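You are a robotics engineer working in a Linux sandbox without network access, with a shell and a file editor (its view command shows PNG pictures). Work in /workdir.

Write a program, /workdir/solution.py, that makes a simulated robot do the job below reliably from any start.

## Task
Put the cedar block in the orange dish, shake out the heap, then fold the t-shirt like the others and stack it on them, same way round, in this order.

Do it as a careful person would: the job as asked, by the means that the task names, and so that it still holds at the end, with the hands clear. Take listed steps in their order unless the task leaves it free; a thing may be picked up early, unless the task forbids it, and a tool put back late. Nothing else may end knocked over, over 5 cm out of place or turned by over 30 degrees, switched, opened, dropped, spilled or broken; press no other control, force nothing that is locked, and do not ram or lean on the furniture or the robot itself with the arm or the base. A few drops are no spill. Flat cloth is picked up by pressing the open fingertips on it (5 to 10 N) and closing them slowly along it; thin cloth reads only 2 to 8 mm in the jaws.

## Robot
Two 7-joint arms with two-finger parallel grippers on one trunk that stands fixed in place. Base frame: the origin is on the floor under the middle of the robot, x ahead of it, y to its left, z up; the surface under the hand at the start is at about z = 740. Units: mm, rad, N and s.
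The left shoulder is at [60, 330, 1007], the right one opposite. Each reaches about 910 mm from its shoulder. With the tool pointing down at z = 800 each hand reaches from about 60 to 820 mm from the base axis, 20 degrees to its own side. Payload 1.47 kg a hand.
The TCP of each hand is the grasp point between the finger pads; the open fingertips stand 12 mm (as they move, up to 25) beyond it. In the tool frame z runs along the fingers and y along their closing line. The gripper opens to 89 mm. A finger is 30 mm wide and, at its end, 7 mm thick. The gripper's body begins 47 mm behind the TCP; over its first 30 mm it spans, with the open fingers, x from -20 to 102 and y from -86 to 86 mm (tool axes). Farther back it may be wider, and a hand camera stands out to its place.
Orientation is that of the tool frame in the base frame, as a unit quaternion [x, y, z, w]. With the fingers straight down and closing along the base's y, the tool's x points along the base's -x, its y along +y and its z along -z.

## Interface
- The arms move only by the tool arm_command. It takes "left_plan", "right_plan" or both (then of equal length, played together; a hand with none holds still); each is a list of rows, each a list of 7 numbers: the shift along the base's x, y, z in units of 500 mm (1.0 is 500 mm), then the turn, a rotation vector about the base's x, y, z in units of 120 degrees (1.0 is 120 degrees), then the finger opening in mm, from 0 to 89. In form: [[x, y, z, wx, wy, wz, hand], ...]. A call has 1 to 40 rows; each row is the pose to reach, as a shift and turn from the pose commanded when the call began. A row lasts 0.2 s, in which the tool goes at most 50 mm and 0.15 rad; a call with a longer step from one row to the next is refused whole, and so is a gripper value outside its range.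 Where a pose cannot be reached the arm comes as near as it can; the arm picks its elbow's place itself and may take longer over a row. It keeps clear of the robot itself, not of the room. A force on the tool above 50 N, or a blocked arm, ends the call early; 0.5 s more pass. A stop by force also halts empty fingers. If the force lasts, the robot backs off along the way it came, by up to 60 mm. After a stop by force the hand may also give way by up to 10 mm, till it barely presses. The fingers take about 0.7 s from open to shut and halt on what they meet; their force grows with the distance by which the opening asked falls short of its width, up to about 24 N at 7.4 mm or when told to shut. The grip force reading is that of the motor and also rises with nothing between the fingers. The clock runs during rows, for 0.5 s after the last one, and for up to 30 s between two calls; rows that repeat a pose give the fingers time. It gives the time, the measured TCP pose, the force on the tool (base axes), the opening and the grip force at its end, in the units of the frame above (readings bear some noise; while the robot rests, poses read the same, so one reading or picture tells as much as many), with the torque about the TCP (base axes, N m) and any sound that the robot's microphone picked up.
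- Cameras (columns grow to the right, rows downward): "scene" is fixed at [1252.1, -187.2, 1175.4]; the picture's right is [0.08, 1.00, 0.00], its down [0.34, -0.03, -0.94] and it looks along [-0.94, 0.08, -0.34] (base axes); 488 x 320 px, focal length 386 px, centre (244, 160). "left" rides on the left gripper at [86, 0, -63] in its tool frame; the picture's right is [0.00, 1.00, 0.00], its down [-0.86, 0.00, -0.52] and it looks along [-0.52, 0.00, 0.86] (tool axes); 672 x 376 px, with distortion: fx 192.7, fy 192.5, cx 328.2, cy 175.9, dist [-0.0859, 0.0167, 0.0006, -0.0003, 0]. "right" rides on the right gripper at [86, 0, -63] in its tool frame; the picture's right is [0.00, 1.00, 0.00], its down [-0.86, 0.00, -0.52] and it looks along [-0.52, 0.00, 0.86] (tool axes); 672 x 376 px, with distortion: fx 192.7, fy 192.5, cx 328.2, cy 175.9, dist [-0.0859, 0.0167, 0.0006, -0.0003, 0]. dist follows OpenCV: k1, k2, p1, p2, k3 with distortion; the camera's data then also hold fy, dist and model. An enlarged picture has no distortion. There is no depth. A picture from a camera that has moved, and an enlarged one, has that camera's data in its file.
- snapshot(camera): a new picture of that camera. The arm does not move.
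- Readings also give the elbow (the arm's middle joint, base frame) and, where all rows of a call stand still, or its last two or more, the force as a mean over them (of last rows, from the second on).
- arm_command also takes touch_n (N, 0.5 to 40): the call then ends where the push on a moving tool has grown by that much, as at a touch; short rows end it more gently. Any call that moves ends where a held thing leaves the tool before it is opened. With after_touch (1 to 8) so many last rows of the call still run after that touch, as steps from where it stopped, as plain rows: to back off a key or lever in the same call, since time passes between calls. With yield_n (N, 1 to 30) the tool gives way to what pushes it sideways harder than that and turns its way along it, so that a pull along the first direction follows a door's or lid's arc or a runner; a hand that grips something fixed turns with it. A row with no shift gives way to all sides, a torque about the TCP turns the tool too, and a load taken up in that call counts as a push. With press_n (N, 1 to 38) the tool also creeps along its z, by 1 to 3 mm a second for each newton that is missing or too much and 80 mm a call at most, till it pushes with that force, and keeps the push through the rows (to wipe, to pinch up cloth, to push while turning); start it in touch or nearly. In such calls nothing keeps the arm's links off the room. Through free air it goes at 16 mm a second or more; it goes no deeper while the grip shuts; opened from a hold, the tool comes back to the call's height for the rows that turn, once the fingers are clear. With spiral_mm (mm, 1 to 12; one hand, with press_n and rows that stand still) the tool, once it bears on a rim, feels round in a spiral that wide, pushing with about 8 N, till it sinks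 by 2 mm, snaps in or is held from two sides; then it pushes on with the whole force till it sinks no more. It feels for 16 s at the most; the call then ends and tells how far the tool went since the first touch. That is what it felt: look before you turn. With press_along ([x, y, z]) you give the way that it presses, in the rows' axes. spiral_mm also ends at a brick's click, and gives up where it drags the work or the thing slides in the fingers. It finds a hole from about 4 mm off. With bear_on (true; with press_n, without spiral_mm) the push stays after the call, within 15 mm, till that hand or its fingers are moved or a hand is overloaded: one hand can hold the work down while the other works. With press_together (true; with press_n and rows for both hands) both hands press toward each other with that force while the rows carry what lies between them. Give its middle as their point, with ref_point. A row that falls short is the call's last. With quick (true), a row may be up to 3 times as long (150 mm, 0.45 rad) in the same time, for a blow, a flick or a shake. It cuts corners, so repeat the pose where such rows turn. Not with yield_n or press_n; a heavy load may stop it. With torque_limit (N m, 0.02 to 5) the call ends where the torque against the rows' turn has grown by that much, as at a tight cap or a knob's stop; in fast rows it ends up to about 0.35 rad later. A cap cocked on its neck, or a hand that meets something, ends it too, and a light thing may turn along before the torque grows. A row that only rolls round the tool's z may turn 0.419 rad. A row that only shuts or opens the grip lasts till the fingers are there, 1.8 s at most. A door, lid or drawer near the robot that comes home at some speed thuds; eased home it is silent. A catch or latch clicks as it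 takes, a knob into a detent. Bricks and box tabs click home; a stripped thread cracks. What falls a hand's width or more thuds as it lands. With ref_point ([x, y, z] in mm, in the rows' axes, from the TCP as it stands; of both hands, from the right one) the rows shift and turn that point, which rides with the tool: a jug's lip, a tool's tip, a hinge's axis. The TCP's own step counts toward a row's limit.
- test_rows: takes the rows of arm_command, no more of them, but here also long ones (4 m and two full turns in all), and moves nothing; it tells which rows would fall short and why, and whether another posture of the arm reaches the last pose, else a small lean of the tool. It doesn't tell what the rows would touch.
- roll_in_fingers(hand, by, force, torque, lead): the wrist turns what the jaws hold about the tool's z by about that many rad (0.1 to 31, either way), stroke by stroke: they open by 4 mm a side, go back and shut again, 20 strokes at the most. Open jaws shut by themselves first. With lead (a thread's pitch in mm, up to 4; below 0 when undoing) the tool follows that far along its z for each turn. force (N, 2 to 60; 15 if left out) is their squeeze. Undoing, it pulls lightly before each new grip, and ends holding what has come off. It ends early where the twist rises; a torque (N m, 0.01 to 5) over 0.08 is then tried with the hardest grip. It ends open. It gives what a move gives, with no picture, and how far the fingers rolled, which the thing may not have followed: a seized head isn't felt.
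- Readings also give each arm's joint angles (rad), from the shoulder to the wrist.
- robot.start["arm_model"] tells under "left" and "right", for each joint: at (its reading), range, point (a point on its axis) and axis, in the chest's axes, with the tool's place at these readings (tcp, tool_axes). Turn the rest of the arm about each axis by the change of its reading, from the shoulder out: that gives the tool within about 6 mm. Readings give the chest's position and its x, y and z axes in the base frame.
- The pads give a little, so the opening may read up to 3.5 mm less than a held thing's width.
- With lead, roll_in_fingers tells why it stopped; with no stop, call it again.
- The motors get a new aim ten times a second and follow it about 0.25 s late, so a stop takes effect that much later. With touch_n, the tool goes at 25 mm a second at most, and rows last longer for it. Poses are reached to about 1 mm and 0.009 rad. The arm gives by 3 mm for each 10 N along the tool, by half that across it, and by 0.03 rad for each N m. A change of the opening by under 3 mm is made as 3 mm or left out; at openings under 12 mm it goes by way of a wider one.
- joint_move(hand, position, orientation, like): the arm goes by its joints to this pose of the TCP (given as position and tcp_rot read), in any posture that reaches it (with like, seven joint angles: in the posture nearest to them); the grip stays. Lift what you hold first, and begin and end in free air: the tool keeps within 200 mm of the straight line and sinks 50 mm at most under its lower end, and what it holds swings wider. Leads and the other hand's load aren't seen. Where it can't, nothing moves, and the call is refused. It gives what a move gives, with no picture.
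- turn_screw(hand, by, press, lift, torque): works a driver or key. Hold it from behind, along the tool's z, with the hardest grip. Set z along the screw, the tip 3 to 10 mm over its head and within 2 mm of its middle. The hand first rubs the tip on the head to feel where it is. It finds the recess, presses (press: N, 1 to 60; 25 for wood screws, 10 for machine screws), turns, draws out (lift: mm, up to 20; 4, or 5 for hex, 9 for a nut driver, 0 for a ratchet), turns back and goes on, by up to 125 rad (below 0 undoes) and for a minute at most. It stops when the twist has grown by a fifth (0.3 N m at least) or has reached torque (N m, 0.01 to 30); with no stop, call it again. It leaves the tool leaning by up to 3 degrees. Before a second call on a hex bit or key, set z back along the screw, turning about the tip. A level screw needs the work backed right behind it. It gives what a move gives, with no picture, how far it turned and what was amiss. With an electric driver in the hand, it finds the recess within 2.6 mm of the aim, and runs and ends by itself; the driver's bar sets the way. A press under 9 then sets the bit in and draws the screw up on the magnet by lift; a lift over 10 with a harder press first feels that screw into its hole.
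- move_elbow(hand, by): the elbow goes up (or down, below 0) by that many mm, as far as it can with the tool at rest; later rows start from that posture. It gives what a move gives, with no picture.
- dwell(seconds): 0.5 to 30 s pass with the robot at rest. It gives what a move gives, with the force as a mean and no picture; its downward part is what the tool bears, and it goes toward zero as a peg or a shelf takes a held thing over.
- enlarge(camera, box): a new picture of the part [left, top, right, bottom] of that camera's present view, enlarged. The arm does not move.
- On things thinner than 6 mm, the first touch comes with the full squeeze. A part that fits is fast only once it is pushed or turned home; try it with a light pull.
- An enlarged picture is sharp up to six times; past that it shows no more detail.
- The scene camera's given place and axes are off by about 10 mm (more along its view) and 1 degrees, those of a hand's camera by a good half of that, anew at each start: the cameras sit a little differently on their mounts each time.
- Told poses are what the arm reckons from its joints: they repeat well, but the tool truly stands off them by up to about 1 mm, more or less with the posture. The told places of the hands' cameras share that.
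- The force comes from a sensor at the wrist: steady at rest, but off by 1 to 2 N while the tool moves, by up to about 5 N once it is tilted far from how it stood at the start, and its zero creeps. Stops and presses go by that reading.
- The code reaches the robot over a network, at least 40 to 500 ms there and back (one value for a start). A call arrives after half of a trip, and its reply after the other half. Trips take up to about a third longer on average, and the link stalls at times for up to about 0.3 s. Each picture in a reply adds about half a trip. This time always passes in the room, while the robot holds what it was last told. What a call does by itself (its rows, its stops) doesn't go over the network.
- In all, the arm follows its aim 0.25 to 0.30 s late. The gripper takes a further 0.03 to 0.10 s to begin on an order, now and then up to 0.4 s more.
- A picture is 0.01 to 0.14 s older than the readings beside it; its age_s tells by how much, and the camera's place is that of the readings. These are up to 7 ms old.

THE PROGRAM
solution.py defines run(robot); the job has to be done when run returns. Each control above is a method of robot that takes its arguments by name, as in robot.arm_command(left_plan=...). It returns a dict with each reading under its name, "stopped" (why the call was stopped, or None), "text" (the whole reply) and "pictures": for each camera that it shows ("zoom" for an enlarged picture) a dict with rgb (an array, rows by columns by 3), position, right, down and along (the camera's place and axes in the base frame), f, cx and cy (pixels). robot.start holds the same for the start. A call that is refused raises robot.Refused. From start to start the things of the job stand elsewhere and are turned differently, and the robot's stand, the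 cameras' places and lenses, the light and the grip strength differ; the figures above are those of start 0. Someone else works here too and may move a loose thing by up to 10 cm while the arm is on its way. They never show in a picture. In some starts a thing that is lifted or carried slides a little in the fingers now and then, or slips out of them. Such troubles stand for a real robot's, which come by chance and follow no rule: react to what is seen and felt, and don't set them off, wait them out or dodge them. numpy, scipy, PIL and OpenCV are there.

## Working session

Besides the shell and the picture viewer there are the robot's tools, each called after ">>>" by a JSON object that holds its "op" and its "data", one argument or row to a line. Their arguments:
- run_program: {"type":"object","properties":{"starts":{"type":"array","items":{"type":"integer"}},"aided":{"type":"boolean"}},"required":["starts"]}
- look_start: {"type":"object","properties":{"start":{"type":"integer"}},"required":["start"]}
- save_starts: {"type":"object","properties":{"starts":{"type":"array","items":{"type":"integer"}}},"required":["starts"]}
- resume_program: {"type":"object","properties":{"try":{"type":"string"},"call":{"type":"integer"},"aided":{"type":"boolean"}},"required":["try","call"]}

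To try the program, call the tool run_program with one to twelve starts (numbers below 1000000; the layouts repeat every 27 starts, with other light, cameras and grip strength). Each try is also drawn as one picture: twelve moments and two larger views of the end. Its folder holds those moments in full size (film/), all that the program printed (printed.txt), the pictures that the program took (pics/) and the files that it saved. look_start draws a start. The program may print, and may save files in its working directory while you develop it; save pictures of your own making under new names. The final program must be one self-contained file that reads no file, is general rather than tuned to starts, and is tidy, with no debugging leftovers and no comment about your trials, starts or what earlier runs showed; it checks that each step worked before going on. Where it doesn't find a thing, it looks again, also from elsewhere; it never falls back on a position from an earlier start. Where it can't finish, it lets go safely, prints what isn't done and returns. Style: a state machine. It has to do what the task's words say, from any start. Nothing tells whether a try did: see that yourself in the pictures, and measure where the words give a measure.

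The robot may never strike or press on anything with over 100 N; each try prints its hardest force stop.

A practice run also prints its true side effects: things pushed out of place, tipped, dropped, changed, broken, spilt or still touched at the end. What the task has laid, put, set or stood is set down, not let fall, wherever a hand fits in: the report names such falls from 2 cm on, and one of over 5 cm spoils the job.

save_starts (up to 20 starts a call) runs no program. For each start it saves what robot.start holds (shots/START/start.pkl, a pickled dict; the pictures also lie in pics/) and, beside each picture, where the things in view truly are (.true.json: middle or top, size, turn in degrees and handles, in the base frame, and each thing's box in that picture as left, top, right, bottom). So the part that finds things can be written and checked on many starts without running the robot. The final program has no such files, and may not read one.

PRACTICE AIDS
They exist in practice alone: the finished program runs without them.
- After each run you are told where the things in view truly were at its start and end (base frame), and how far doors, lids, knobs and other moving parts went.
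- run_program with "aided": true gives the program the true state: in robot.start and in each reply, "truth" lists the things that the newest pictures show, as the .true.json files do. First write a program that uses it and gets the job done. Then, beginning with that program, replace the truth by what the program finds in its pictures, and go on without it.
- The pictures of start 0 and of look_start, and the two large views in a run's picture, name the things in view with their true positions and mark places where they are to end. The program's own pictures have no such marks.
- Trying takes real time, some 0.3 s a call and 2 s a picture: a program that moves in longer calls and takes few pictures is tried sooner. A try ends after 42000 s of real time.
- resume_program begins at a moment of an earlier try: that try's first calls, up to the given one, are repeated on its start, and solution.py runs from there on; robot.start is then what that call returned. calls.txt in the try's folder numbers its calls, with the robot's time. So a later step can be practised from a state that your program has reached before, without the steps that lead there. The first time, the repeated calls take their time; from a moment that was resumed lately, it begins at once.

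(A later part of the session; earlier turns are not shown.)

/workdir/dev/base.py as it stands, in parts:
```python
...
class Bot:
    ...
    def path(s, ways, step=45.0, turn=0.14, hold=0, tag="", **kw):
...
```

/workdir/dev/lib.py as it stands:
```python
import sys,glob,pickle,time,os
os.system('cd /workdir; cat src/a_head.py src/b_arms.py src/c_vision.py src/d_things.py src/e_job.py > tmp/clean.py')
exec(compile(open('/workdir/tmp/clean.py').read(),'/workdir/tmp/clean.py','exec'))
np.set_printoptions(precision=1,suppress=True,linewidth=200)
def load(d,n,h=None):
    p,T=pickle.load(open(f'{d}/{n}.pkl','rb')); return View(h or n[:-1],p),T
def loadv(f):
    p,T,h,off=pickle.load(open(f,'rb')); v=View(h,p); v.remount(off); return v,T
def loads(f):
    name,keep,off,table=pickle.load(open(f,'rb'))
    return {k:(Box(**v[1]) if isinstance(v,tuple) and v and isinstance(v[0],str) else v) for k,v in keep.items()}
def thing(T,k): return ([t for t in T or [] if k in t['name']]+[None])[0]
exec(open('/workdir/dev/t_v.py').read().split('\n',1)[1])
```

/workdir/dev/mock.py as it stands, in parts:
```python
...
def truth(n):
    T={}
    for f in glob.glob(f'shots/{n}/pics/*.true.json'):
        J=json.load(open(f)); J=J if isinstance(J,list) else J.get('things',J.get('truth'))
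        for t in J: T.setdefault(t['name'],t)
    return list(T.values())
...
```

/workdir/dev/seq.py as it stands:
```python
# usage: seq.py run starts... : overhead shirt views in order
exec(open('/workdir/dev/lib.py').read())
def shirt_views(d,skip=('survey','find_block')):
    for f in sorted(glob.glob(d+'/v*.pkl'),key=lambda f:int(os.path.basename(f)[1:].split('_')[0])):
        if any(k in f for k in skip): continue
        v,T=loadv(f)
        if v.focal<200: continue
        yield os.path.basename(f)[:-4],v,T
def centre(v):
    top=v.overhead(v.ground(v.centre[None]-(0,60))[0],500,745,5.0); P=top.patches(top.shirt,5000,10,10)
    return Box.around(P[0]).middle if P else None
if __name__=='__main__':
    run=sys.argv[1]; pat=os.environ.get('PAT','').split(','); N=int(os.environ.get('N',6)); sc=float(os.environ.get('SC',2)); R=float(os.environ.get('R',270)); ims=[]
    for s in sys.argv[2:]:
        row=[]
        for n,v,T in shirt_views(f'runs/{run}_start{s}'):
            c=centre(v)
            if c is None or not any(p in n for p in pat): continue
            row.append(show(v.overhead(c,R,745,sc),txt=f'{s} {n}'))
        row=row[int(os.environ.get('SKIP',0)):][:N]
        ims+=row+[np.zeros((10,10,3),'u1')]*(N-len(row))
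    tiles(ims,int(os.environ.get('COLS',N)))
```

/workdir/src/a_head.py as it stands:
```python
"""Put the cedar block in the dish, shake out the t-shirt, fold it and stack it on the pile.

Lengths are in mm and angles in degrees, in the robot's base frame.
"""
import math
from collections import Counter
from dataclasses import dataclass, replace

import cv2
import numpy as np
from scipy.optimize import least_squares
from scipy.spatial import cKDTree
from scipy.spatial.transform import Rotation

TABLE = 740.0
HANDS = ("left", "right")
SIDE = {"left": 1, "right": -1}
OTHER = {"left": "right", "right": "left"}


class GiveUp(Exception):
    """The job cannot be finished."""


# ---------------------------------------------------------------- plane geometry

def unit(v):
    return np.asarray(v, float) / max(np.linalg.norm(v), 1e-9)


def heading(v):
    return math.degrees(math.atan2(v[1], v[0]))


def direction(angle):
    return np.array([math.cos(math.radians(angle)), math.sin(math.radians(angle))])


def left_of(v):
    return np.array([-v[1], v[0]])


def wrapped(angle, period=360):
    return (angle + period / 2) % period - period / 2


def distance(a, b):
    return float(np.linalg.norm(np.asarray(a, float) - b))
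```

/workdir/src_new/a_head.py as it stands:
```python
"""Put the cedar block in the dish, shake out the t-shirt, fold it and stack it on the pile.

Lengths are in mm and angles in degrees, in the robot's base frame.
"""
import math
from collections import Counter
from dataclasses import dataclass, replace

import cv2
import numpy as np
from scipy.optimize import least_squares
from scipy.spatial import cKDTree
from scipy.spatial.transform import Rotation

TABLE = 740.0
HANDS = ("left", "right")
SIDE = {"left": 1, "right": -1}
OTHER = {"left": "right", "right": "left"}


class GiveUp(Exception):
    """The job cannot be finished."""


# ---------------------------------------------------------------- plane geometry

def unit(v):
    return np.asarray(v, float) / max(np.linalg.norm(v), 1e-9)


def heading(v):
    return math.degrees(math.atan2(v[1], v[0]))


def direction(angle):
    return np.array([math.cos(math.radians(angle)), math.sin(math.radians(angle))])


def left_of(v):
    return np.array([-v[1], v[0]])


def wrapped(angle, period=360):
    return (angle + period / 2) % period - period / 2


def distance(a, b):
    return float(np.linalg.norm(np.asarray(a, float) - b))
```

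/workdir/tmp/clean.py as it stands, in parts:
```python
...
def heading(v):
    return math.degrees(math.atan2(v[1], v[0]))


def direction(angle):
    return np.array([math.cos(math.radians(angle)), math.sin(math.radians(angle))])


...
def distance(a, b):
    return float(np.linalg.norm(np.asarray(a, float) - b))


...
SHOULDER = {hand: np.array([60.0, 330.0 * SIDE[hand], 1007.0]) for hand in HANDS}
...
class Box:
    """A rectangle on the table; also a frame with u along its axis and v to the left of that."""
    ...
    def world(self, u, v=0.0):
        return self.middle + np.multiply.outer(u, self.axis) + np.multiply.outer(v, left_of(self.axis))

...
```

View /workdir/tmp/m.png

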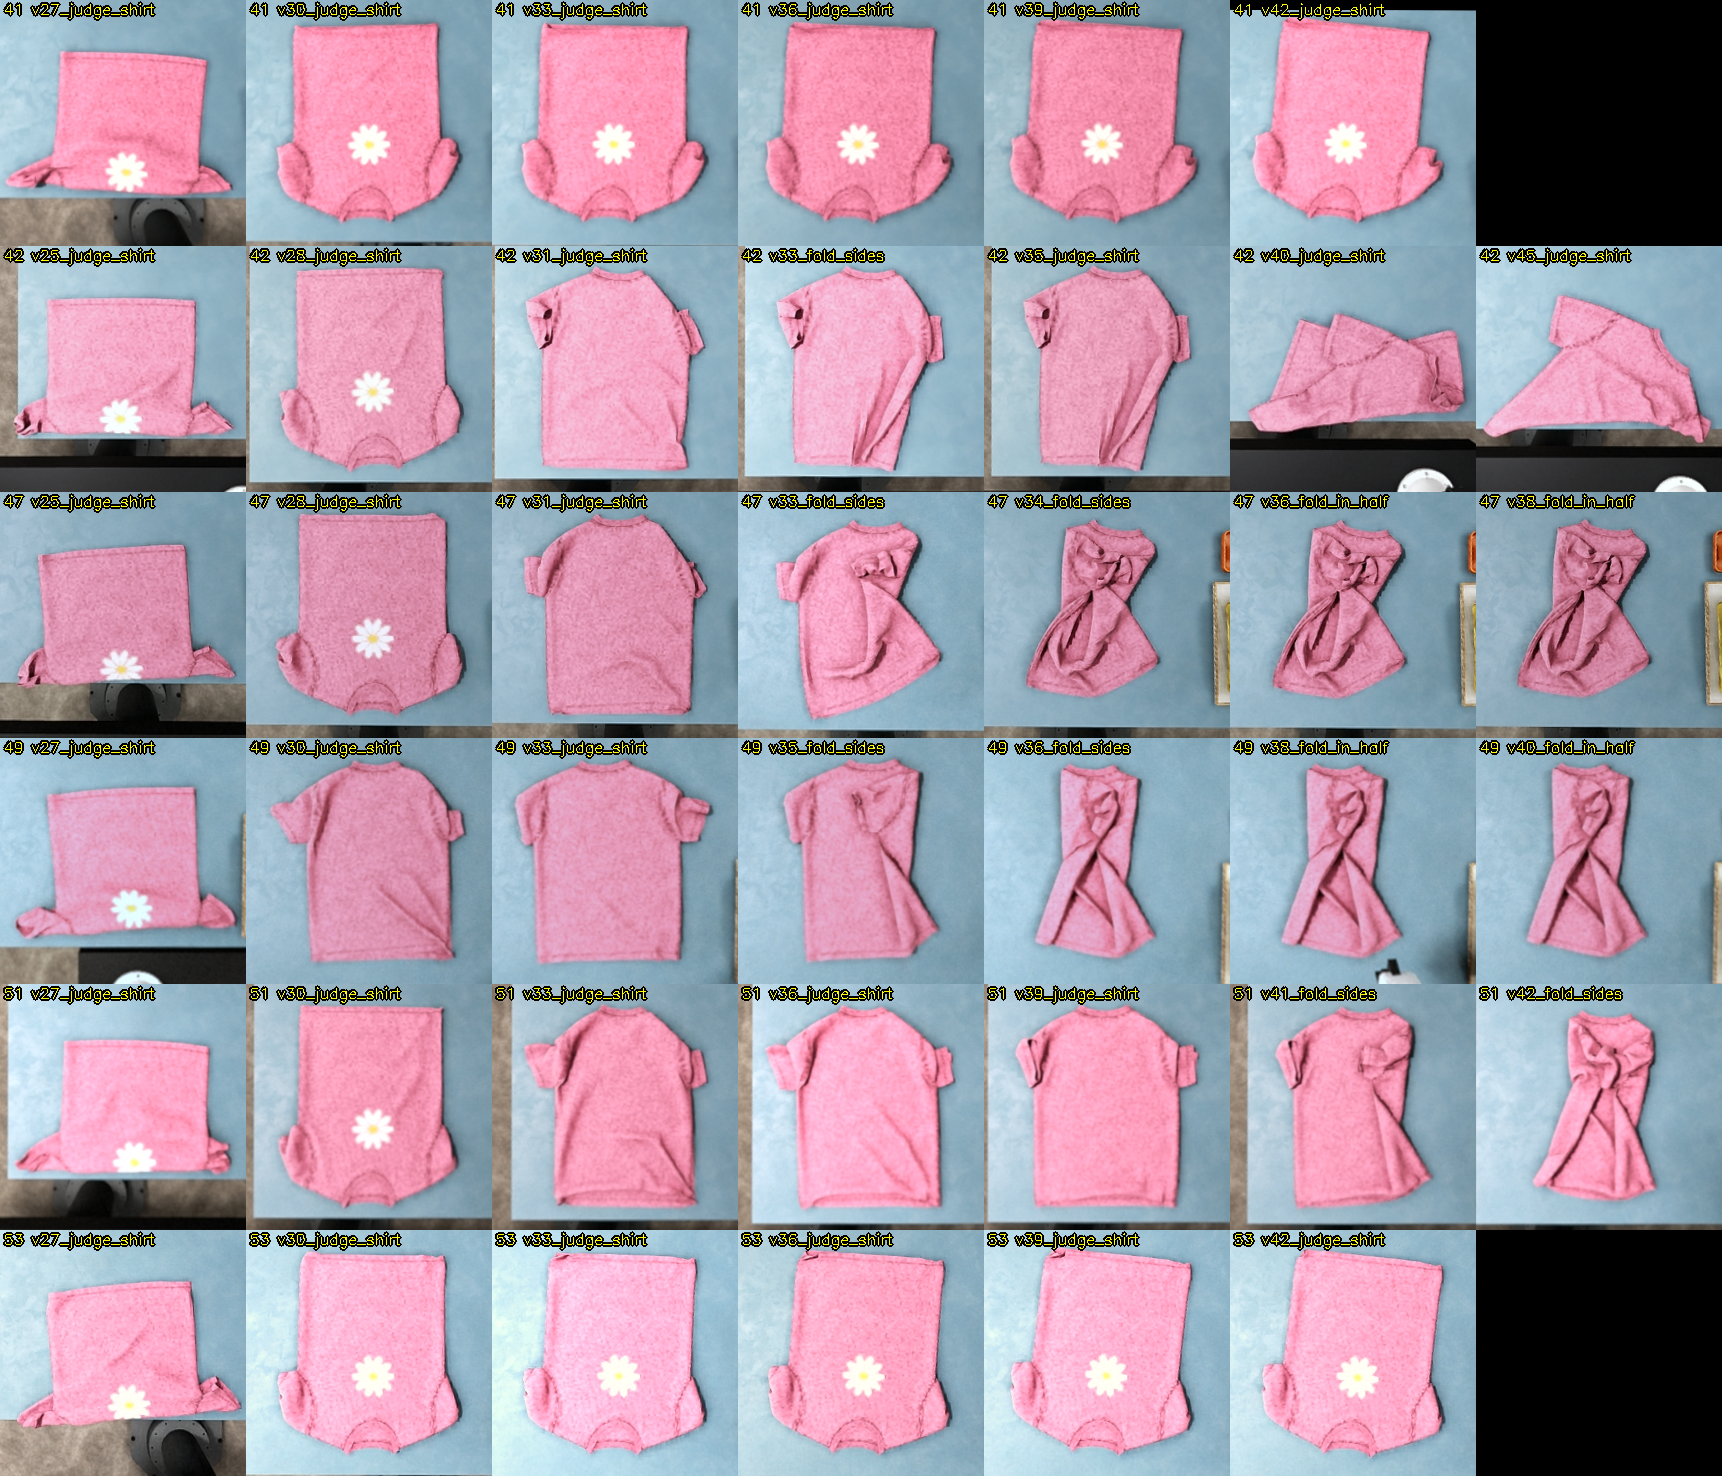

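View /workdir/runs/018_start36/film.png

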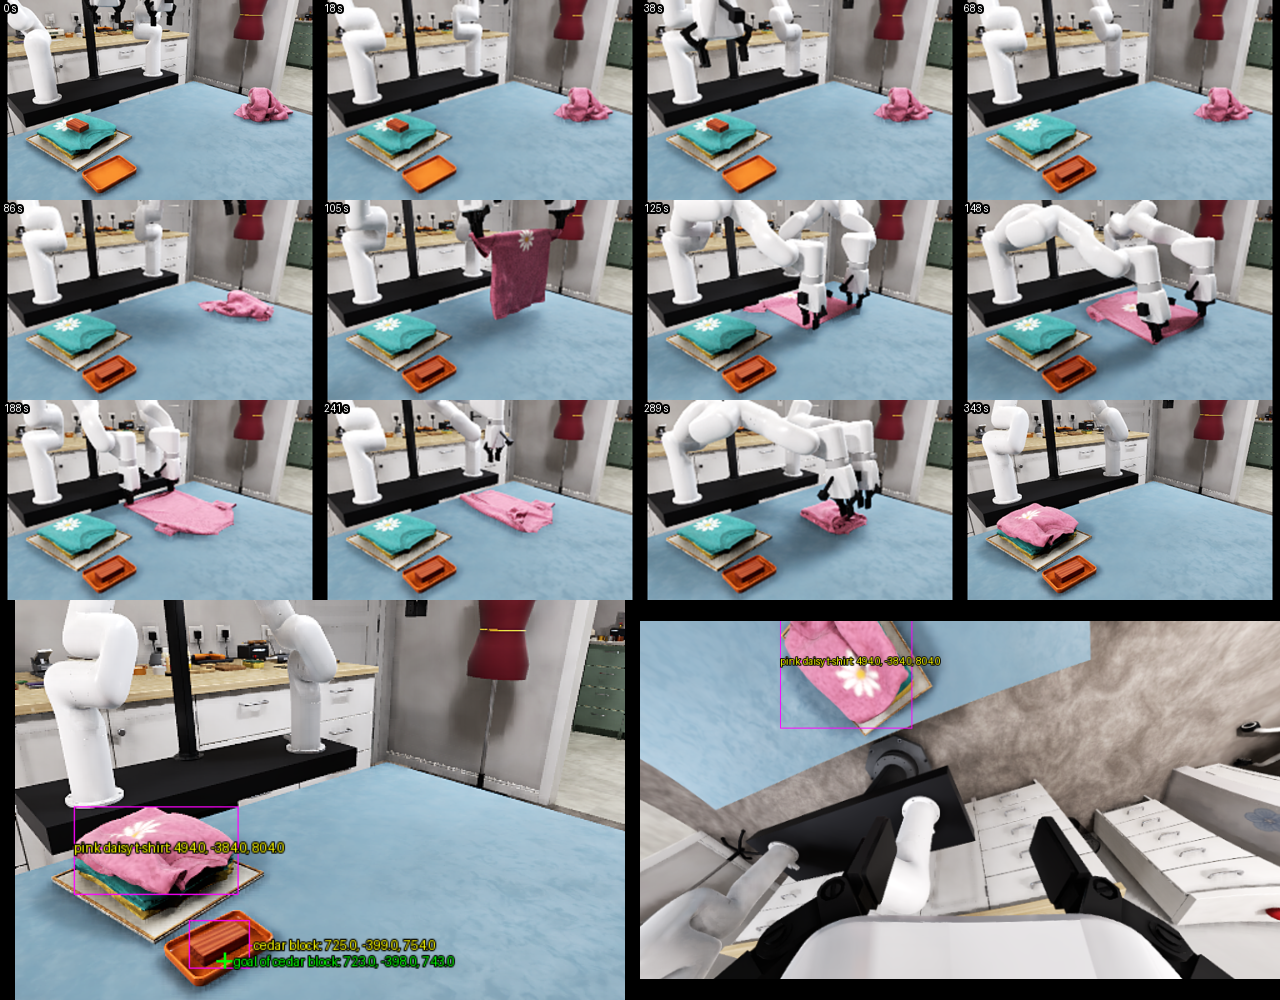

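```bash
cd /workdir && PAT=stack,smooth,check N=4 SC=0.8 R=160 python3 dev/seq.py 018 31 36 51; sed -n '/== fold_sides/,$p' runs/018_start36/log.txt | cut -c1-250
```

```text
== fold_sides t=195.4 R2861 calls=88
  t=198.5 R2870 l[300,540,1130,200,0,0,89] w88.9 F[0, 0, 0] 
  t=201.7 R2880 r[379,-109,900,-181,0,0,40] w39.5 F[0, 0, 0] 
  t=203.0 R2885 r[378,-108,783,-180,0,0,40] w39.5 F[0, 0, 0] 
  t=205.3 R2912 r[380,-107,742,-180,0,0,40] w39.5 F[0, 0, 0] 
  t=208.9 R2998 r[381,-106,742,-180,1,0,0] w2.4 F[-1, 1, 7] 
  t=211.0 R3058 r[382,1,747,-185,-2,-20,0] w2.4 F[0, 0, 0] 
  t=213.0 R3124 r[385,49,791,-185,-2,-20,22] w21.7 F[0, 0, -1] 
  t=215.5 R3137 r[492,39,1193,-180,16,1,89] w88.9 F[-1, 0, 1] 
  view v35_fold_sides right {'own_corners': [[365.0, 38.0, 751.0], [357.0, 192.0, 748.0], [689.0, 257.0, 748.0], [651.0, -129.0, 741.0]], 'neck': [775.0, 39.0, 742.0], 'lies_open': 0.8, 'top_z': 771.0}
  t=218.2 R3147 r[625,-134,899,-191,0,0,40] w39.9 F[-1, 0, 0] 
  t=219.7 R3152 r[626,-134,782,-191,0,0,40] w39.9 F[0, 0, 0] 
  t=221.1 R3175 r[627,-134,743,-192,0,0,40] w39.9 F[0, 0, 1] 
  t=229.3 R3459 r[628,-132,743,-191,1,0,0] w7.3 F[0, 1, 7] 
  t=231.7 R3525 r[678,45,752,-157,16,-14,0] w2.8 F[0, 0, 1] 
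  t=233.8 R3571 r[658,90,796,-157,19,-11,22] w22.0 F[0, 1, 1] 
  t=236.1 R3590 r[502,53,1192,-180,16,1,89] w88.9 F[0, 0, 1] 
  view v36_fold_sides right {'own_corners': [[369.0, 44.0, 756.0], [357.0, 192.0, 748.0], [689.0, 257.0, 749.0], [662.0, 68.0, 773.0]], 'neck': [772.0, 54.0, 745.0], 'lies_open': 0.68, 'top_z': 781.0}
  t=239.2 R3599 r[299,-540,1130,-200,0,0,89] w88.9 F[0, 0, 0] 
  t=241.4 R3605 l[381,189,900,180,0,0,40] w39.5 F[0, 0, 0] 
  t=242.7 R3609 l[381,188,783,180,0,0,40] w39.5 F[0, 0, 0] 
  t=244.1 R3621 l[382,188,742,180,0,0,40] w39.5 F[0, 0, 0] 
  t=247.7 R3711 l[383,187,742,179,0,0,0] w2.8 F[0, -1, 6] 
  t=249.7 R3753 l[383,88,748,184,-2,20,0] w2.8 F[-1, 0, 1] 
  t=251.7 R3788 l[385,40,792,184,-2,20,22] w22.0 F[-2, -1, 0] 
  t=253.7 R3794 l[509,90,1194,180,14,0,89] w88.5 F[0, 0, 0] 
  view v37_fold_sides left {'own_corners': [[364.0, 22.0, 756.0], [367.0, 46.0, 754.0], [638.0, 250.0, 748.0], [660.0, 68.0, 773.0]], 'neck': [772.0, 57.0, 742.0], 'lies_open': 0.58, 'top_z': 781.0}
  t=257.1 R3803 l[613,232,900,219,0,0,40] w39.5 F[0, 0, 0] 
  t=258.5 R3808 l[615,235,782,219,0,0,40] w39.5 F[0, 0, 0] 
  t=259.8 R3818 l[614,234,742,219,0,0,40] w39.5 F[0, 0, 0] 
  t=263.2 R3882 l[617,233,741,219,0,0,0] w2.8 F[1, -1, 7] 
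  t=268.5 R4000 l[676,40,751,156,8,18,0] w2.8 F[-2, 0, 2] 
  t=270.5 R4047 l[657,-4,796,156,8,19,22] w22.0 F[-2, 0, 1] 
  t=272.9 R4057 l[519,71,1193,180,14,0,89] w88.9 F[-1, 0, 0] 
  view v38_fold_sides left {'own_corners': [[363.0, 27.0, 756.0], [369.0, 47.0, 754.0], [682.0, -13.0, 769.0], [660.0, 35.0, 752.0]], 'neck': [763.0, 24.0, 743.0], 'lies_open': 0.48, 'top_z': 777.0}
== fold_in_half t=272.9 R4059 calls=122
  t=275.9 R4067 l[354,92,900,270,0,0,40] w39.9 F[0, 3, 2] r[353,-18,899,-270,0,0,40] w40.2 F[0, -3, -2] 
  t=277.3 R4073 l[355,92,783,270,0,0,40] w39.9 F[1, 5, 2] r[353,-18,782,-270,0,0,40] w40.2 F[0, -5, 0] 
  t=278.7 R4087 l[356,92,744,270,0,0,40] w39.9 F[1, 7, 4] r[353,-17,744,-270,0,0,40] w40.2 F[-1, -7, 1] 
  t=282.3 R4181 l[357,92,744,270,0,-1,0] w3.1 F[2, 8, 7] r[356,-16,744,-270,1,0,0] w3.1 F[0, -8, 6] 
  t=286.7 R4323 l[711,78,763,269,0,1,0] w3.1 F[-2, 5, 2] r[711,-31,763,-271,3,1,0] w3.1 F[2, -5, 0] 
  t=288.7 R4377 l[758,74,808,269,11,-2,22] w22.0 F[0, 0, 0] r[758,-29,808,-270,14,6,22] w22.0 F[-1, 0, 1] 
== stack t=288.7 R4377 calls=128
  t=292.3 R4389 l[300,541,1131,200,0,0,89] w88.9 F[0, 0, 0] 
  t=295.0 R4397 r[441,-381,1054,-180,14,0,89] w88.9 F[0, 0, 1] 
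  view v41_stack right {'own_corners': [[727.0, 5.0, 744.0], [729.0, 34.0, 755.0], [679.0, -13.0, 759.0], [659.0, 36.0, 750.0]], 'neck': [761.0, 24.0, 742.0], 'lies_open': 0.26, 'top_z': 784.0}
  t=297.4 R4405 r[300,-541,1130,-200,0,0,89] w88.9 F[0, 0, 0] 
  t=300.1 R4415 l[613,43,1084,180,14,0,89] w88.9 F[0, 0, 0] 
  view v42_stack left {'own_corners': [[727.0, 5.0, 744.0], [729.0, 34.0, 755.0], [679.0, -13.0, 759.0], [659.0, 36.0, 750.0]], 'neck': [761.0, 24.0, 742.0], 'lies_open': 0.26, 'top_z': 784.0}
  t=303.2 R4425 l[299,540,1130,200,0,0,89] w88.9 F[0, 0, 0] 
  t=306.6 R4433 r[542,29,899,-90,35,0,36] w36.0 F[-1, 1, 1] 
  t=308.4 R4439 r[543,28,766,-90,35,0,36] w36.0 F[-1, 1, 2] 
  t=310.2 R4464 r[542,28,753,-90,35,0,36] w36.0 F[-1, 1, 2] stopped in row 5 (right hand): the force on the tool changed by as much as 
  t=311.8 R4491 r[580,28,753,-90,35,0,36] w36.0 F[-1, 1, 2] 
  t=313.6 R4531 r[569,28,746,-91,35,0,0] w4.5 F[0, 1, 4] 
  t=320.6 R4708 r[629,-319,1027,-241,2,1,0] w3.8 F[-1, 0, 0] 
  t=322.2 R4744 r[622,-351,1028,-255,0,0,0] w3.8 F[0, 0, 0] 
  t=326.2 R4848 r[412,-408,796,-255,29,8,0] w3.8 F[0, 1, 3] 
  t=328.1 R4883 r[369,-419,840,-255,29,8,22] w22.0 F[-1, 1, 2] 
== smooth t=328.1 R4883 calls=144
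  t=330.4 R4887 r[442,-383,1055,-180,14,0,89] w88.9 F[0, 0, 1] 
  view v44_smooth right {'own_corners': [[535.0, -341.0, 789.0], [556.0, -433.0, 802.0], [538.0, -340.0, 791.0], [546.0, -388.0, 809.0]], 'neck': [602.0, -353.0, 799.0], 'lies_open': 0.26, 'top_z': 835.0}
  t=332.8 R4893 r[572,-356,900,-165,0,0,30] w30.1 F[0, 0, 1] 
  t=333.9 R4900 r[573,-357,815,-165,0,0,30] w30.1 F[-1, 0, 0] 
  t=336.0 R4942 r[572,-358,792,-165,0,0,30] w30.1 F[0, 0, 2] stopped in row 6 (right hand): the force on the tool changed by as much as 
  t=339.1 R5020 r[572,-357,846,-165,0,0,89] w88.9 F[0, 0, 1] 
== check t=339.1 R5020 calls=150
  t=340.8 R5031 r[434,-381,1055,-180,14,0,89] w88.9 F[0, 0, 1] 
  view v46_check right {'own_corners': [[536.0, -340.0, 789.0], [557.0, -434.0, 801.0], [538.0, -342.0, 791.0], [543.0, -386.0, 795.0]], 'neck': [605.0, -361.0, 788.0], 'lies_open': 0.27, 'top_z': 830.0}
  t=343.2 R5040 r[300,-540,1130,-200,0,0,89] w88.9 F[0, 0, 0] 
```

View /workdir/tmp/m.png

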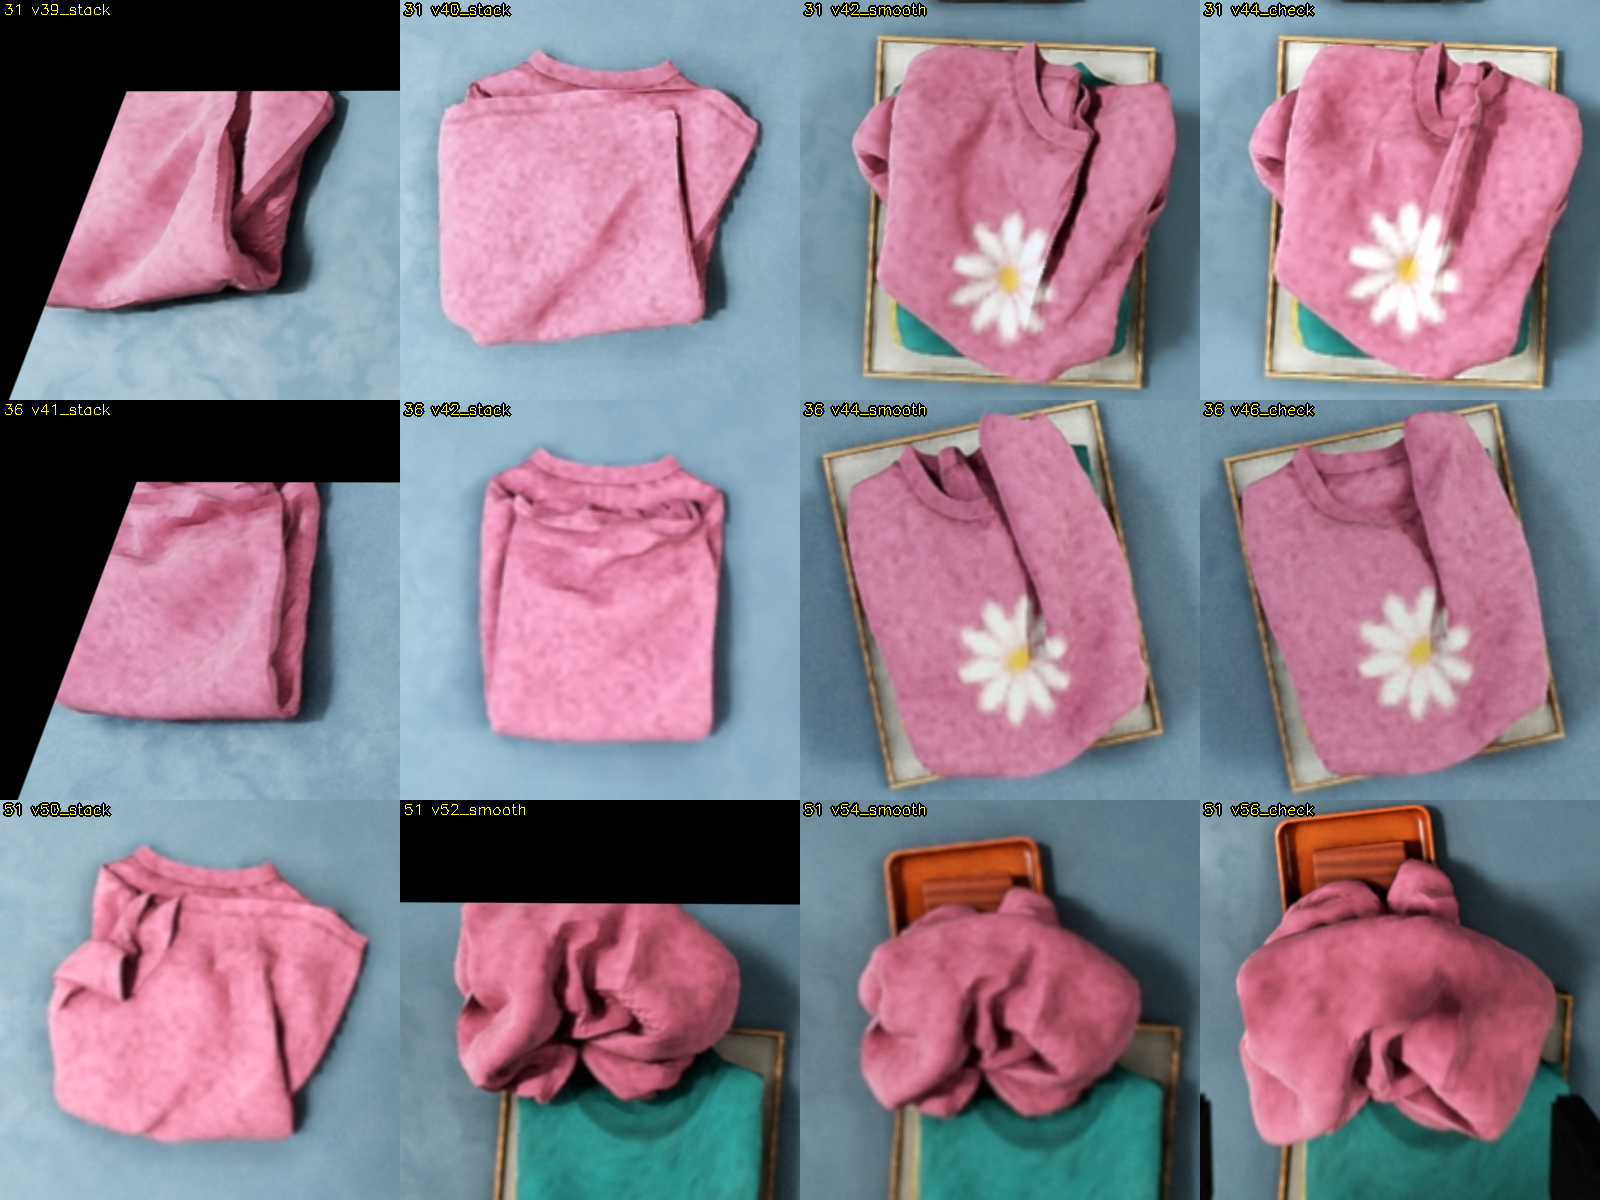

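```bash
cd /workdir && sed -n '/== stack/,$p' runs/018_start51/log.txt | cut -c1-200 | head -30; grep -n "stopped in" runs/018_start51/log.txt | cut -c1-220; ls runs/014_start13/pics runs/014_start13/film runs/013_start13/pics; which gcc cc g++ clang tcc; python3 -c "import numba" ; python3 - <<'EOF'
exec(open('/workdir/dev/lib.py').read())
for s in (41,53):
    for f in sorted(glob.glob(f'runs/018_start{s}/v*.pkl')):
        T=pickle.load(open(f,'rb'))[1]; t=thing(T,'teal'); print(os.path.basename(f)[:8],t and t.get('centre'),end='; ')
    print()
EOF
```

```text
== stack t=305.8 R4937 calls=143
  t=308.8 R4950 l[300,540,1130,200,0,0,89] w88.7 F[0, 0, 0] 
  t=312.1 R4957 r[378,-742,1055,-180,14,0,89] w88.7 F[0, 1, 0] 
  view v49_stack right {'own_corners': [[679.0, -302.0, 742.0], [662.0, -119.0, 785.0], [670.0, -170.0, 755.0], [619.0, -186.0, 752.0]], 'neck': [734.0, -177.0, 742.0], 'lies_open': 0.29, 'top_z': 795
  t=314.8 R4965 r[571,-143,1083,-180,14,0,89] w88.7 F[0, 1, 0] 
  view v50_stack right {'own_corners': [[679.0, -302.0, 742.0], [662.0, -119.0, 785.0], [670.0, -170.0, 755.0], [619.0, -186.0, 752.0]], 'neck': [734.0, -177.0, 742.0], 'lies_open': 0.29, 'top_z': 795
  t=317.3 R4972 r[518,-164,901,-90,35,0,36] w35.6 F[0, 2, 0] 
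  t=318.9 R4979 r[518,-160,766,-90,35,0,36] w35.6 F[0, 2, 0] 
  t=320.6 R5001 r[518,-161,753,-90,35,0,36] w35.6 F[0, 1, 1] stopped in row 5 (right hand): the force on the tool changed by as much as 
  t=322.8 R5047 r[556,-160,753,-91,35,0,36] w35.6 F[-1, 0, 3] 
  t=324.5 R5085 r[545,-160,748,-90,35,0,0] w4.3 F[1, 2, 4] 
  t=332.5 R5283 r[583,-653,1029,-243,5,-3,0] w4.0 F[0, 0, 0] 
  t=334.5 R5390 r[574,-699,1029,-257,5,-3,0] w4.0 F[0, 0, 0]  right hand out of reach, approached as far as the arm can: row 3 (row 3: joint 1 at its end (1 is at the shoulder); short by 21.0 mm and 0
  t=335.6 R5461 r[574,-700,1029,-257,5,-3,0] w4.0 F[0, 0, -1]  right hand out of reach, approached as far as the arm can: row 1 (row 1: joint 1 at its end (1 is at the shoulder); short by 17.0 mm and 
  t=337.4 R5523 r[530,-699,1073,-257,5,-3,22] w22.0 F[0, 0, 0] 
== smooth t=337.4 R5523 calls=157
  t=340.3 R5541 r[380,-742,1055,-180,14,0,89] w88.7 F[0, 1, 0] 
  view v52_smooth right {'own_corners': [[510.0, -664.0, 788.0], [518.0, -745.0, 788.0], [575.0, -723.0, 750.0], [570.0, -671.0, 755.0]], 'neck': [588.0, -708.0, 741.0], 'lies_open': 0.18, 'top_z': 85
  view v53_smooth right {'own_corners': [[510.0, -664.0, 788.0], [518.0, -745.0, 788.0], [575.0, -723.0, 750.0], [570.0, -671.0, 755.0]], 'neck': [588.0, -708.0, 741.0], 'lies_open': 0.18, 'top_z': 85
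  t=343.2 R5551 r[526,-699,1114,-180,14,0,89] w88.7 F[0, 1, 0] 
  view v54_smooth right {'own_corners': [[510.0, -664.0, 788.0], [518.0, -745.0, 788.0], [575.0, -723.0, 750.0], [570.0, -671.0, 755.0]], 'neck': [588.0, -708.0, 741.0], 'lies_open': 0.18, 'top_z': 85
  t=345.1 R5558 r[575,-702,1007,-180,7,0,30] w50.0 F[0, 0, 0]  right hand out of reach, approached as far as the arm can: row 4 (row 4: joint 1 at its end (1 is at the shoulder); short by 41.0 mm and 
  t=346.4 R5563 r[597,-701,921,-180,4,0,30] w30.1 F[0, 1, 0]  right hand out of reach, approached as far as the arm can: row 3 (row 3: joint 1 at its end (1 is at the shoulder); short by 30.0 mm and 0
  t=349.8 R5573 r[607,-700,879,-180,3,0,30] w30.1 F[0, 0, 0]  right hand out of reach, approached as far as the arm can: row 10 (row 10: joint 1 at its end (1 is at the shoulder); short by 6.0 mm and 
  t=353.3 R5582 r[607,-698,886,-180,3,0,89] w88.7 F[0, 0, 0]  right hand out of reach, approached as far as the arm can: row 8 (row 8: joint 1 at its end (1 is at the shoulder); short by 7.0 mm and 0.
== check t=353.3 R5582 calls=166
  t=354.1 R5585 r[608,-697,894,-180,3,0,89] w88.7 F[0, 0, 0]  right hand out of reach, approached as far as the arm can: row 1 (row 1: joint 1 at its end (1 is at the shoulder); short by 6.0 mm and 0.
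  view v56_check right {'own_corners': [[510.0, -664.0, 788.0], [518.0, -745.0, 788.0], [575.0, -723.0, 750.0], [570.0, -671.0, 755.0]], 'neck': [588.0, -708.0, 741.0], 'lies_open': 0.18, 'top_z': 850
  view v57_check right {'own_corners': [[510.0, -664.0, 788.0], [518.0, -745.0, 788.0], [575.0, -723.0, 750.0], [570.0, -671.0, 755.0]], 'neck': [588.0, -708.0, 741.0], 'lies_open': 0.18, 'top_z': 850
  t=356.5 R5597 r[494,-709,1115,-180,14,0,89] w88.7 F[-1, 1, 0] 
26:  t=44.9 R175 r[444,-740,781,-184,0,0,60] w59.9 F[0, 0, 0] stopped in row 10 (right hand): the force on the tool changed by as much as
29:  t=52.2 R221 r[665,-687,749,-263,1,-1,20] w38.0 F[0, 0, 0] stopped in row 6 (right hand): the force on the tool changed by as much as 
56:  t=97.3 R1031 l[618,72,1075,90,7,-4,0] w2.9 F[0, -3, 0] r[617,-372,1075,-270,-1,0,0] w2.3 F[0, 3, 0] stopped in row 10 (left hand): the force on the tool changed by as much as 
141:  t=285.0 R4635 r[331,-205,858,-271,-1,-1,89] w22.0 F[0, 0, -1] stopped in row 2 (left hand): the force on the tool passed its limit at 58 
162:  t=320.6 R5001 r[518,-161,753,-90,35,0,36] w35.6 F[0, 1, 1] stopped in row 5 (right hand): the force on the tool changed by as much as 
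runs/013_start13/pics:
138_zoom.json
138_zoom.png
139_zoom.json
139_zoom.png
143_right.json
143_right.png
145_right.json
145_right.png
148_scene.json
148_scene.png

runs/014_start13/film:
00_184s.png
01_184s.png
02_196s.png
03_196s.png
04_196s.png
05_198s.png
06_198s.png
07_205s.png
08_205s.png
09_205s.png
10_213s.png
11_213s.png

runs/014_start13/pics:
138_zoom.json
138_zoom.png
144_scene.json
144_scene.png
147_scene.json
147_scene.png
149_zoom.json
149_zoom.png
152_zoom.json
152_zoom.png
153_zoom.json
153_zoom.png
v12_surv [500.0, -234.0, 776.0]; v14_find [500.0, -234.0, 776.0]; v15_find [500.0, -234.0, 776.0]; v18_find [500.0, -234.0, 776.0]; v19_find [500.0, -234.0, 776.0]; v20_find [500.0, -234.0, 776.0]; v22_take None; v24_take None; v27_judg None; v30_judg None; v33_judg None; v36_judg None; v39_judg None; v42_judg None; 
v12_surv [499.0, -238.0, 776.0]; v14_find [499.0, -238.0, 776.0]; v15_find [499.0, -238.0, 776.0]; v18_find [499.0, -238.0, 776.0]; v19_find [499.0, -238.0, 776.0]; v20_find [499.0, -238.0, 776.0]; v22_take None; v24_take None; v27_judg None; v30_judg None; v33_judg None; v36_judg None; v39_judg None; v42_judg None; which: no gcc in (/usr/local/sbin:/usr/local/bin:/usr/sbin:/usr/bin:/sbin:/bin)
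which: no cc in (/usr/local/sbin:/usr/local/bin:/usr/sbin:/usr/bin:/sbin:/bin)
which: no g++ in (/usr/local/sbin:/usr/local/bin:/usr/sbin:/usr/bin:/sbin:/bin)
which: no clang in (/usr/local/sbin:/usr/local/bin:/usr/sbin:/usr/bin:/sbin:/bin)
which: no tcc in (/usr/local/sbin:/usr/local/bin:/usr/sbin:/usr/bin:/sbin:/bin)
Traceback (most recent call last):
  File "<string>", line 1, in <module>
    import numba
ModuleNotFoundError: No module named 'numba'
```

```bash
cd /workdir && sed -n '/== lay_flat/,$p' runs/018_start41/log.txt | cut -c1-220 | head -24; python3 - <<'EOF'
import sys; sys.argv=['x']; __name__='m'
exec(open('/workdir/dev/mock.py').read())
for n in range(27):
    T=truth(n); t=thing(T,'teal'); c=np.array(t['centre'][:2]); ax=direction(t['yaw']+90); b=Box(c,ax)
    s=SHOULDER['left'][:2]
    print(n,c,round(heading(ax)),'far',round(distance(b.world(112,65),s)),'near',round(distance(b.world(-100,65),s)),end=' | ' if n%2==0 else '\n')
EOF
```

```text
== lay_flat t=109.2 R1389 calls=66
  t=113.0 R1399 l[641,298,900,87,0,0,40] w39.7 F[0, 0, 0] r[627,17,900,-93,0,0,40] w40.3 F[0, 0, 0] 
  t=114.4 R1402 l[641,298,782,87,0,0,40] w39.7 F[0, 0, 0] r[626,16,783,-93,0,0,40] w40.3 F[0, 0, 0] 
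  t=115.6 R1415 l[641,296,744,87,0,0,40] w39.7 F[0, 0, 0] r[626,17,743,-93,0,0,40] w40.3 F[0, 0, 0] 
  t=121.1 R1596 l[642,296,742,87,0,0,0] w3.2 F[-2, 0, 8] r[627,18,742,-93,0,0,0] w2.9 F[1, 1, 6] 
  t=124.5 R1704 l[715,318,1211,90,28,0,0] w2.9 F[1, 0, 0] r[714,40,1210,-90,38,21,0] w2.3 F[1, 1, -1] 
  t=126.2 R1749 l[715,316,1207,90,28,0,0] w2.9 F[1, -1, -1] r[716,38,1205,-90,38,21,0] w2.3 F[2, 1, -3] 
  t=132.8 R1938 l[775,321,750,90,4,0,0] w2.9 F[0, 0, 0] r[774,43,750,-90,23,12,0] w2.3 F[0, 1, 0] 
  t=134.6 R1984 l[822,321,795,90,14,0,22] w22.0 F[0, 0, 0] r[822,43,795,-90,34,18,22] w21.5 F[0, 1, -1] 
== judge_shirt t=134.6 R1984 calls=74
  t=137.7 R1993 r[300,-540,1131,-200,0,0,89] w88.7 F[0, 0, 0] 
  t=140.1 R2000 l[513,180,1194,180,14,0,89] w88.7 F[1, 0, 0] 
  view v30_judge_shirt left {'own_corners': [[810.0, 28.0, 744.0], [802.0, 343.0, 745.0], [502.0, 347.0, 741.0], [519.0, 17.0, 749.0]], 'neck': [381.0, 185.0, 742.0], 'lies_open': 0.91, 'top_z': 774.0}
== lay_flat t=140.1 R2002 calls=77
  t=143.3 R2011 l[793,317,899,91,12,-6,40] w39.7 F[0, 0, 0] r[798,52,900,-89,17,65,40] w39.7 F[0, 0, 0] 
  t=145.3 R2017 l[793,316,785,91,8,-6,40] w39.7 F[0, 0, 0] r[800,53,797,-89,20,67,40] w39.7 F[0, 1, 0] 
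  t=146.5 R2037 l[793,316,746,91,8,-7,40] w39.7 F[0, 0, 2] r[802,52,766,-89,27,69,40] w39.7 F[-1, 0, 13] 
  t=150.0 R2135 l[794,316,744,91,8,-6,0] w2.3 F[0, 0, 6] r[801,52,767,-88,27,70,0] w0.0 F[0, 0, 7] 
  t=153.0 R2208 l[793,317,783,91,8,-6,22] w22.3 F[0, 0, 0] r[798,52,806,-88,27,71,22] w22.0 F[0, 1, 0] 
== judge_shirt t=153.0 R2208 calls=82
  t=156.6 R2219 r[301,-541,1130,-200,0,0,89] w88.4 F[0, 0, 0] 
  t=159.1 R2227 l[530,183,1193,180,14,0,89] w88.7 F[1, 0, 0] 
  view v33_judge_shirt left {'own_corners': [[812.0, 22.0, 744.0], [815.0, 334.0, 753.0], [518.0, 352.0, 741.0], [520.0, 18.0, 750.0]], 'neck': [391.0, 197.0, 742.0], 'lies_open': 0.91, 'top_z': 774.0}
== lay_flat t=159.1 R2229 calls=85
0 [ 354. -491.] -8 far 876 near 770 | 1 [ 404. -336.] 12 far 727 near 665
2 [ 467. -330.] 3 far 783 near 673 | 3 [ 333. -358.] 1 far 730 near 648
4 [ 499. -334.] -1 far 816 near 687 | 5 [ 349. -370.] -4 far 760 near 657
6 [ 399. -406.] -9 far 829 near 702 | 7 [ 415. -331.] -3 far 764 near 645
8 [ 450. -626.] -9 far 1043 near 927 | 9 [ 504. -380.] 13 far 822 near 747
10 [ 401. -617.] -8 far 1010 near 904 | 11 [ 450. -279.] -7 far 755 near 610
12 [ 419. -446.] 2 far 848 near 759 | 13 [ 362. -433.] 7 far 796 near 737
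14 [ 500. -234.] 10 far 722 near 614 | 15 [ 399. -683.] 7 far 1034 near 988
16 [ 408. -376.] 3 far 782 near 691 | 17 [ 465. -399.] 0 far 842 near 731
18 [ 433. -361.] 1 far 790 near 684 | 19 [ 407. -374.] -2 far 791 near 683
20 [ 469. -370.] 3 far 815 near 710 | 21 [ 436. -453.] -1 far 870 near 768
22 [335. -16.] 0 far 478 near 331 | 23 [ 399. -452.] 4 far 838 near 761
24 [ 441. -738.] -3 far 1124 near 1038 | 25 [ 346. -353.] -1 far 737 near 644
26 [ 499. -238.] 11 far 722 near 618 | 
```

```bash
cd /workdir && python3 - <<'EOF'
import cv2,numpy as np
d='runs/014_start13/'
ims=[cv2.imread(d+f) for f in ('pics/144_scene.png','pics/147_scene.png','film/02_196s.png','film/05_198s.png')]
print([i.shape for i in ims])
ims=[cv2.resize(i[int(i.shape[0]*.15):int(i.shape[0]*.85),:int(i.shape[1]*.6)],(760,580),interpolation=cv2.INTER_CUBIC) for i in ims]
cv2.imwrite('tmp/m.png',np.vstack([np.hstack(ims[:2]),np.hstack(ims[2:])]))
EOF
```

```text
[(320, 488, 3), (320, 488, 3), (400, 640, 3), (400, 640, 3)]
```

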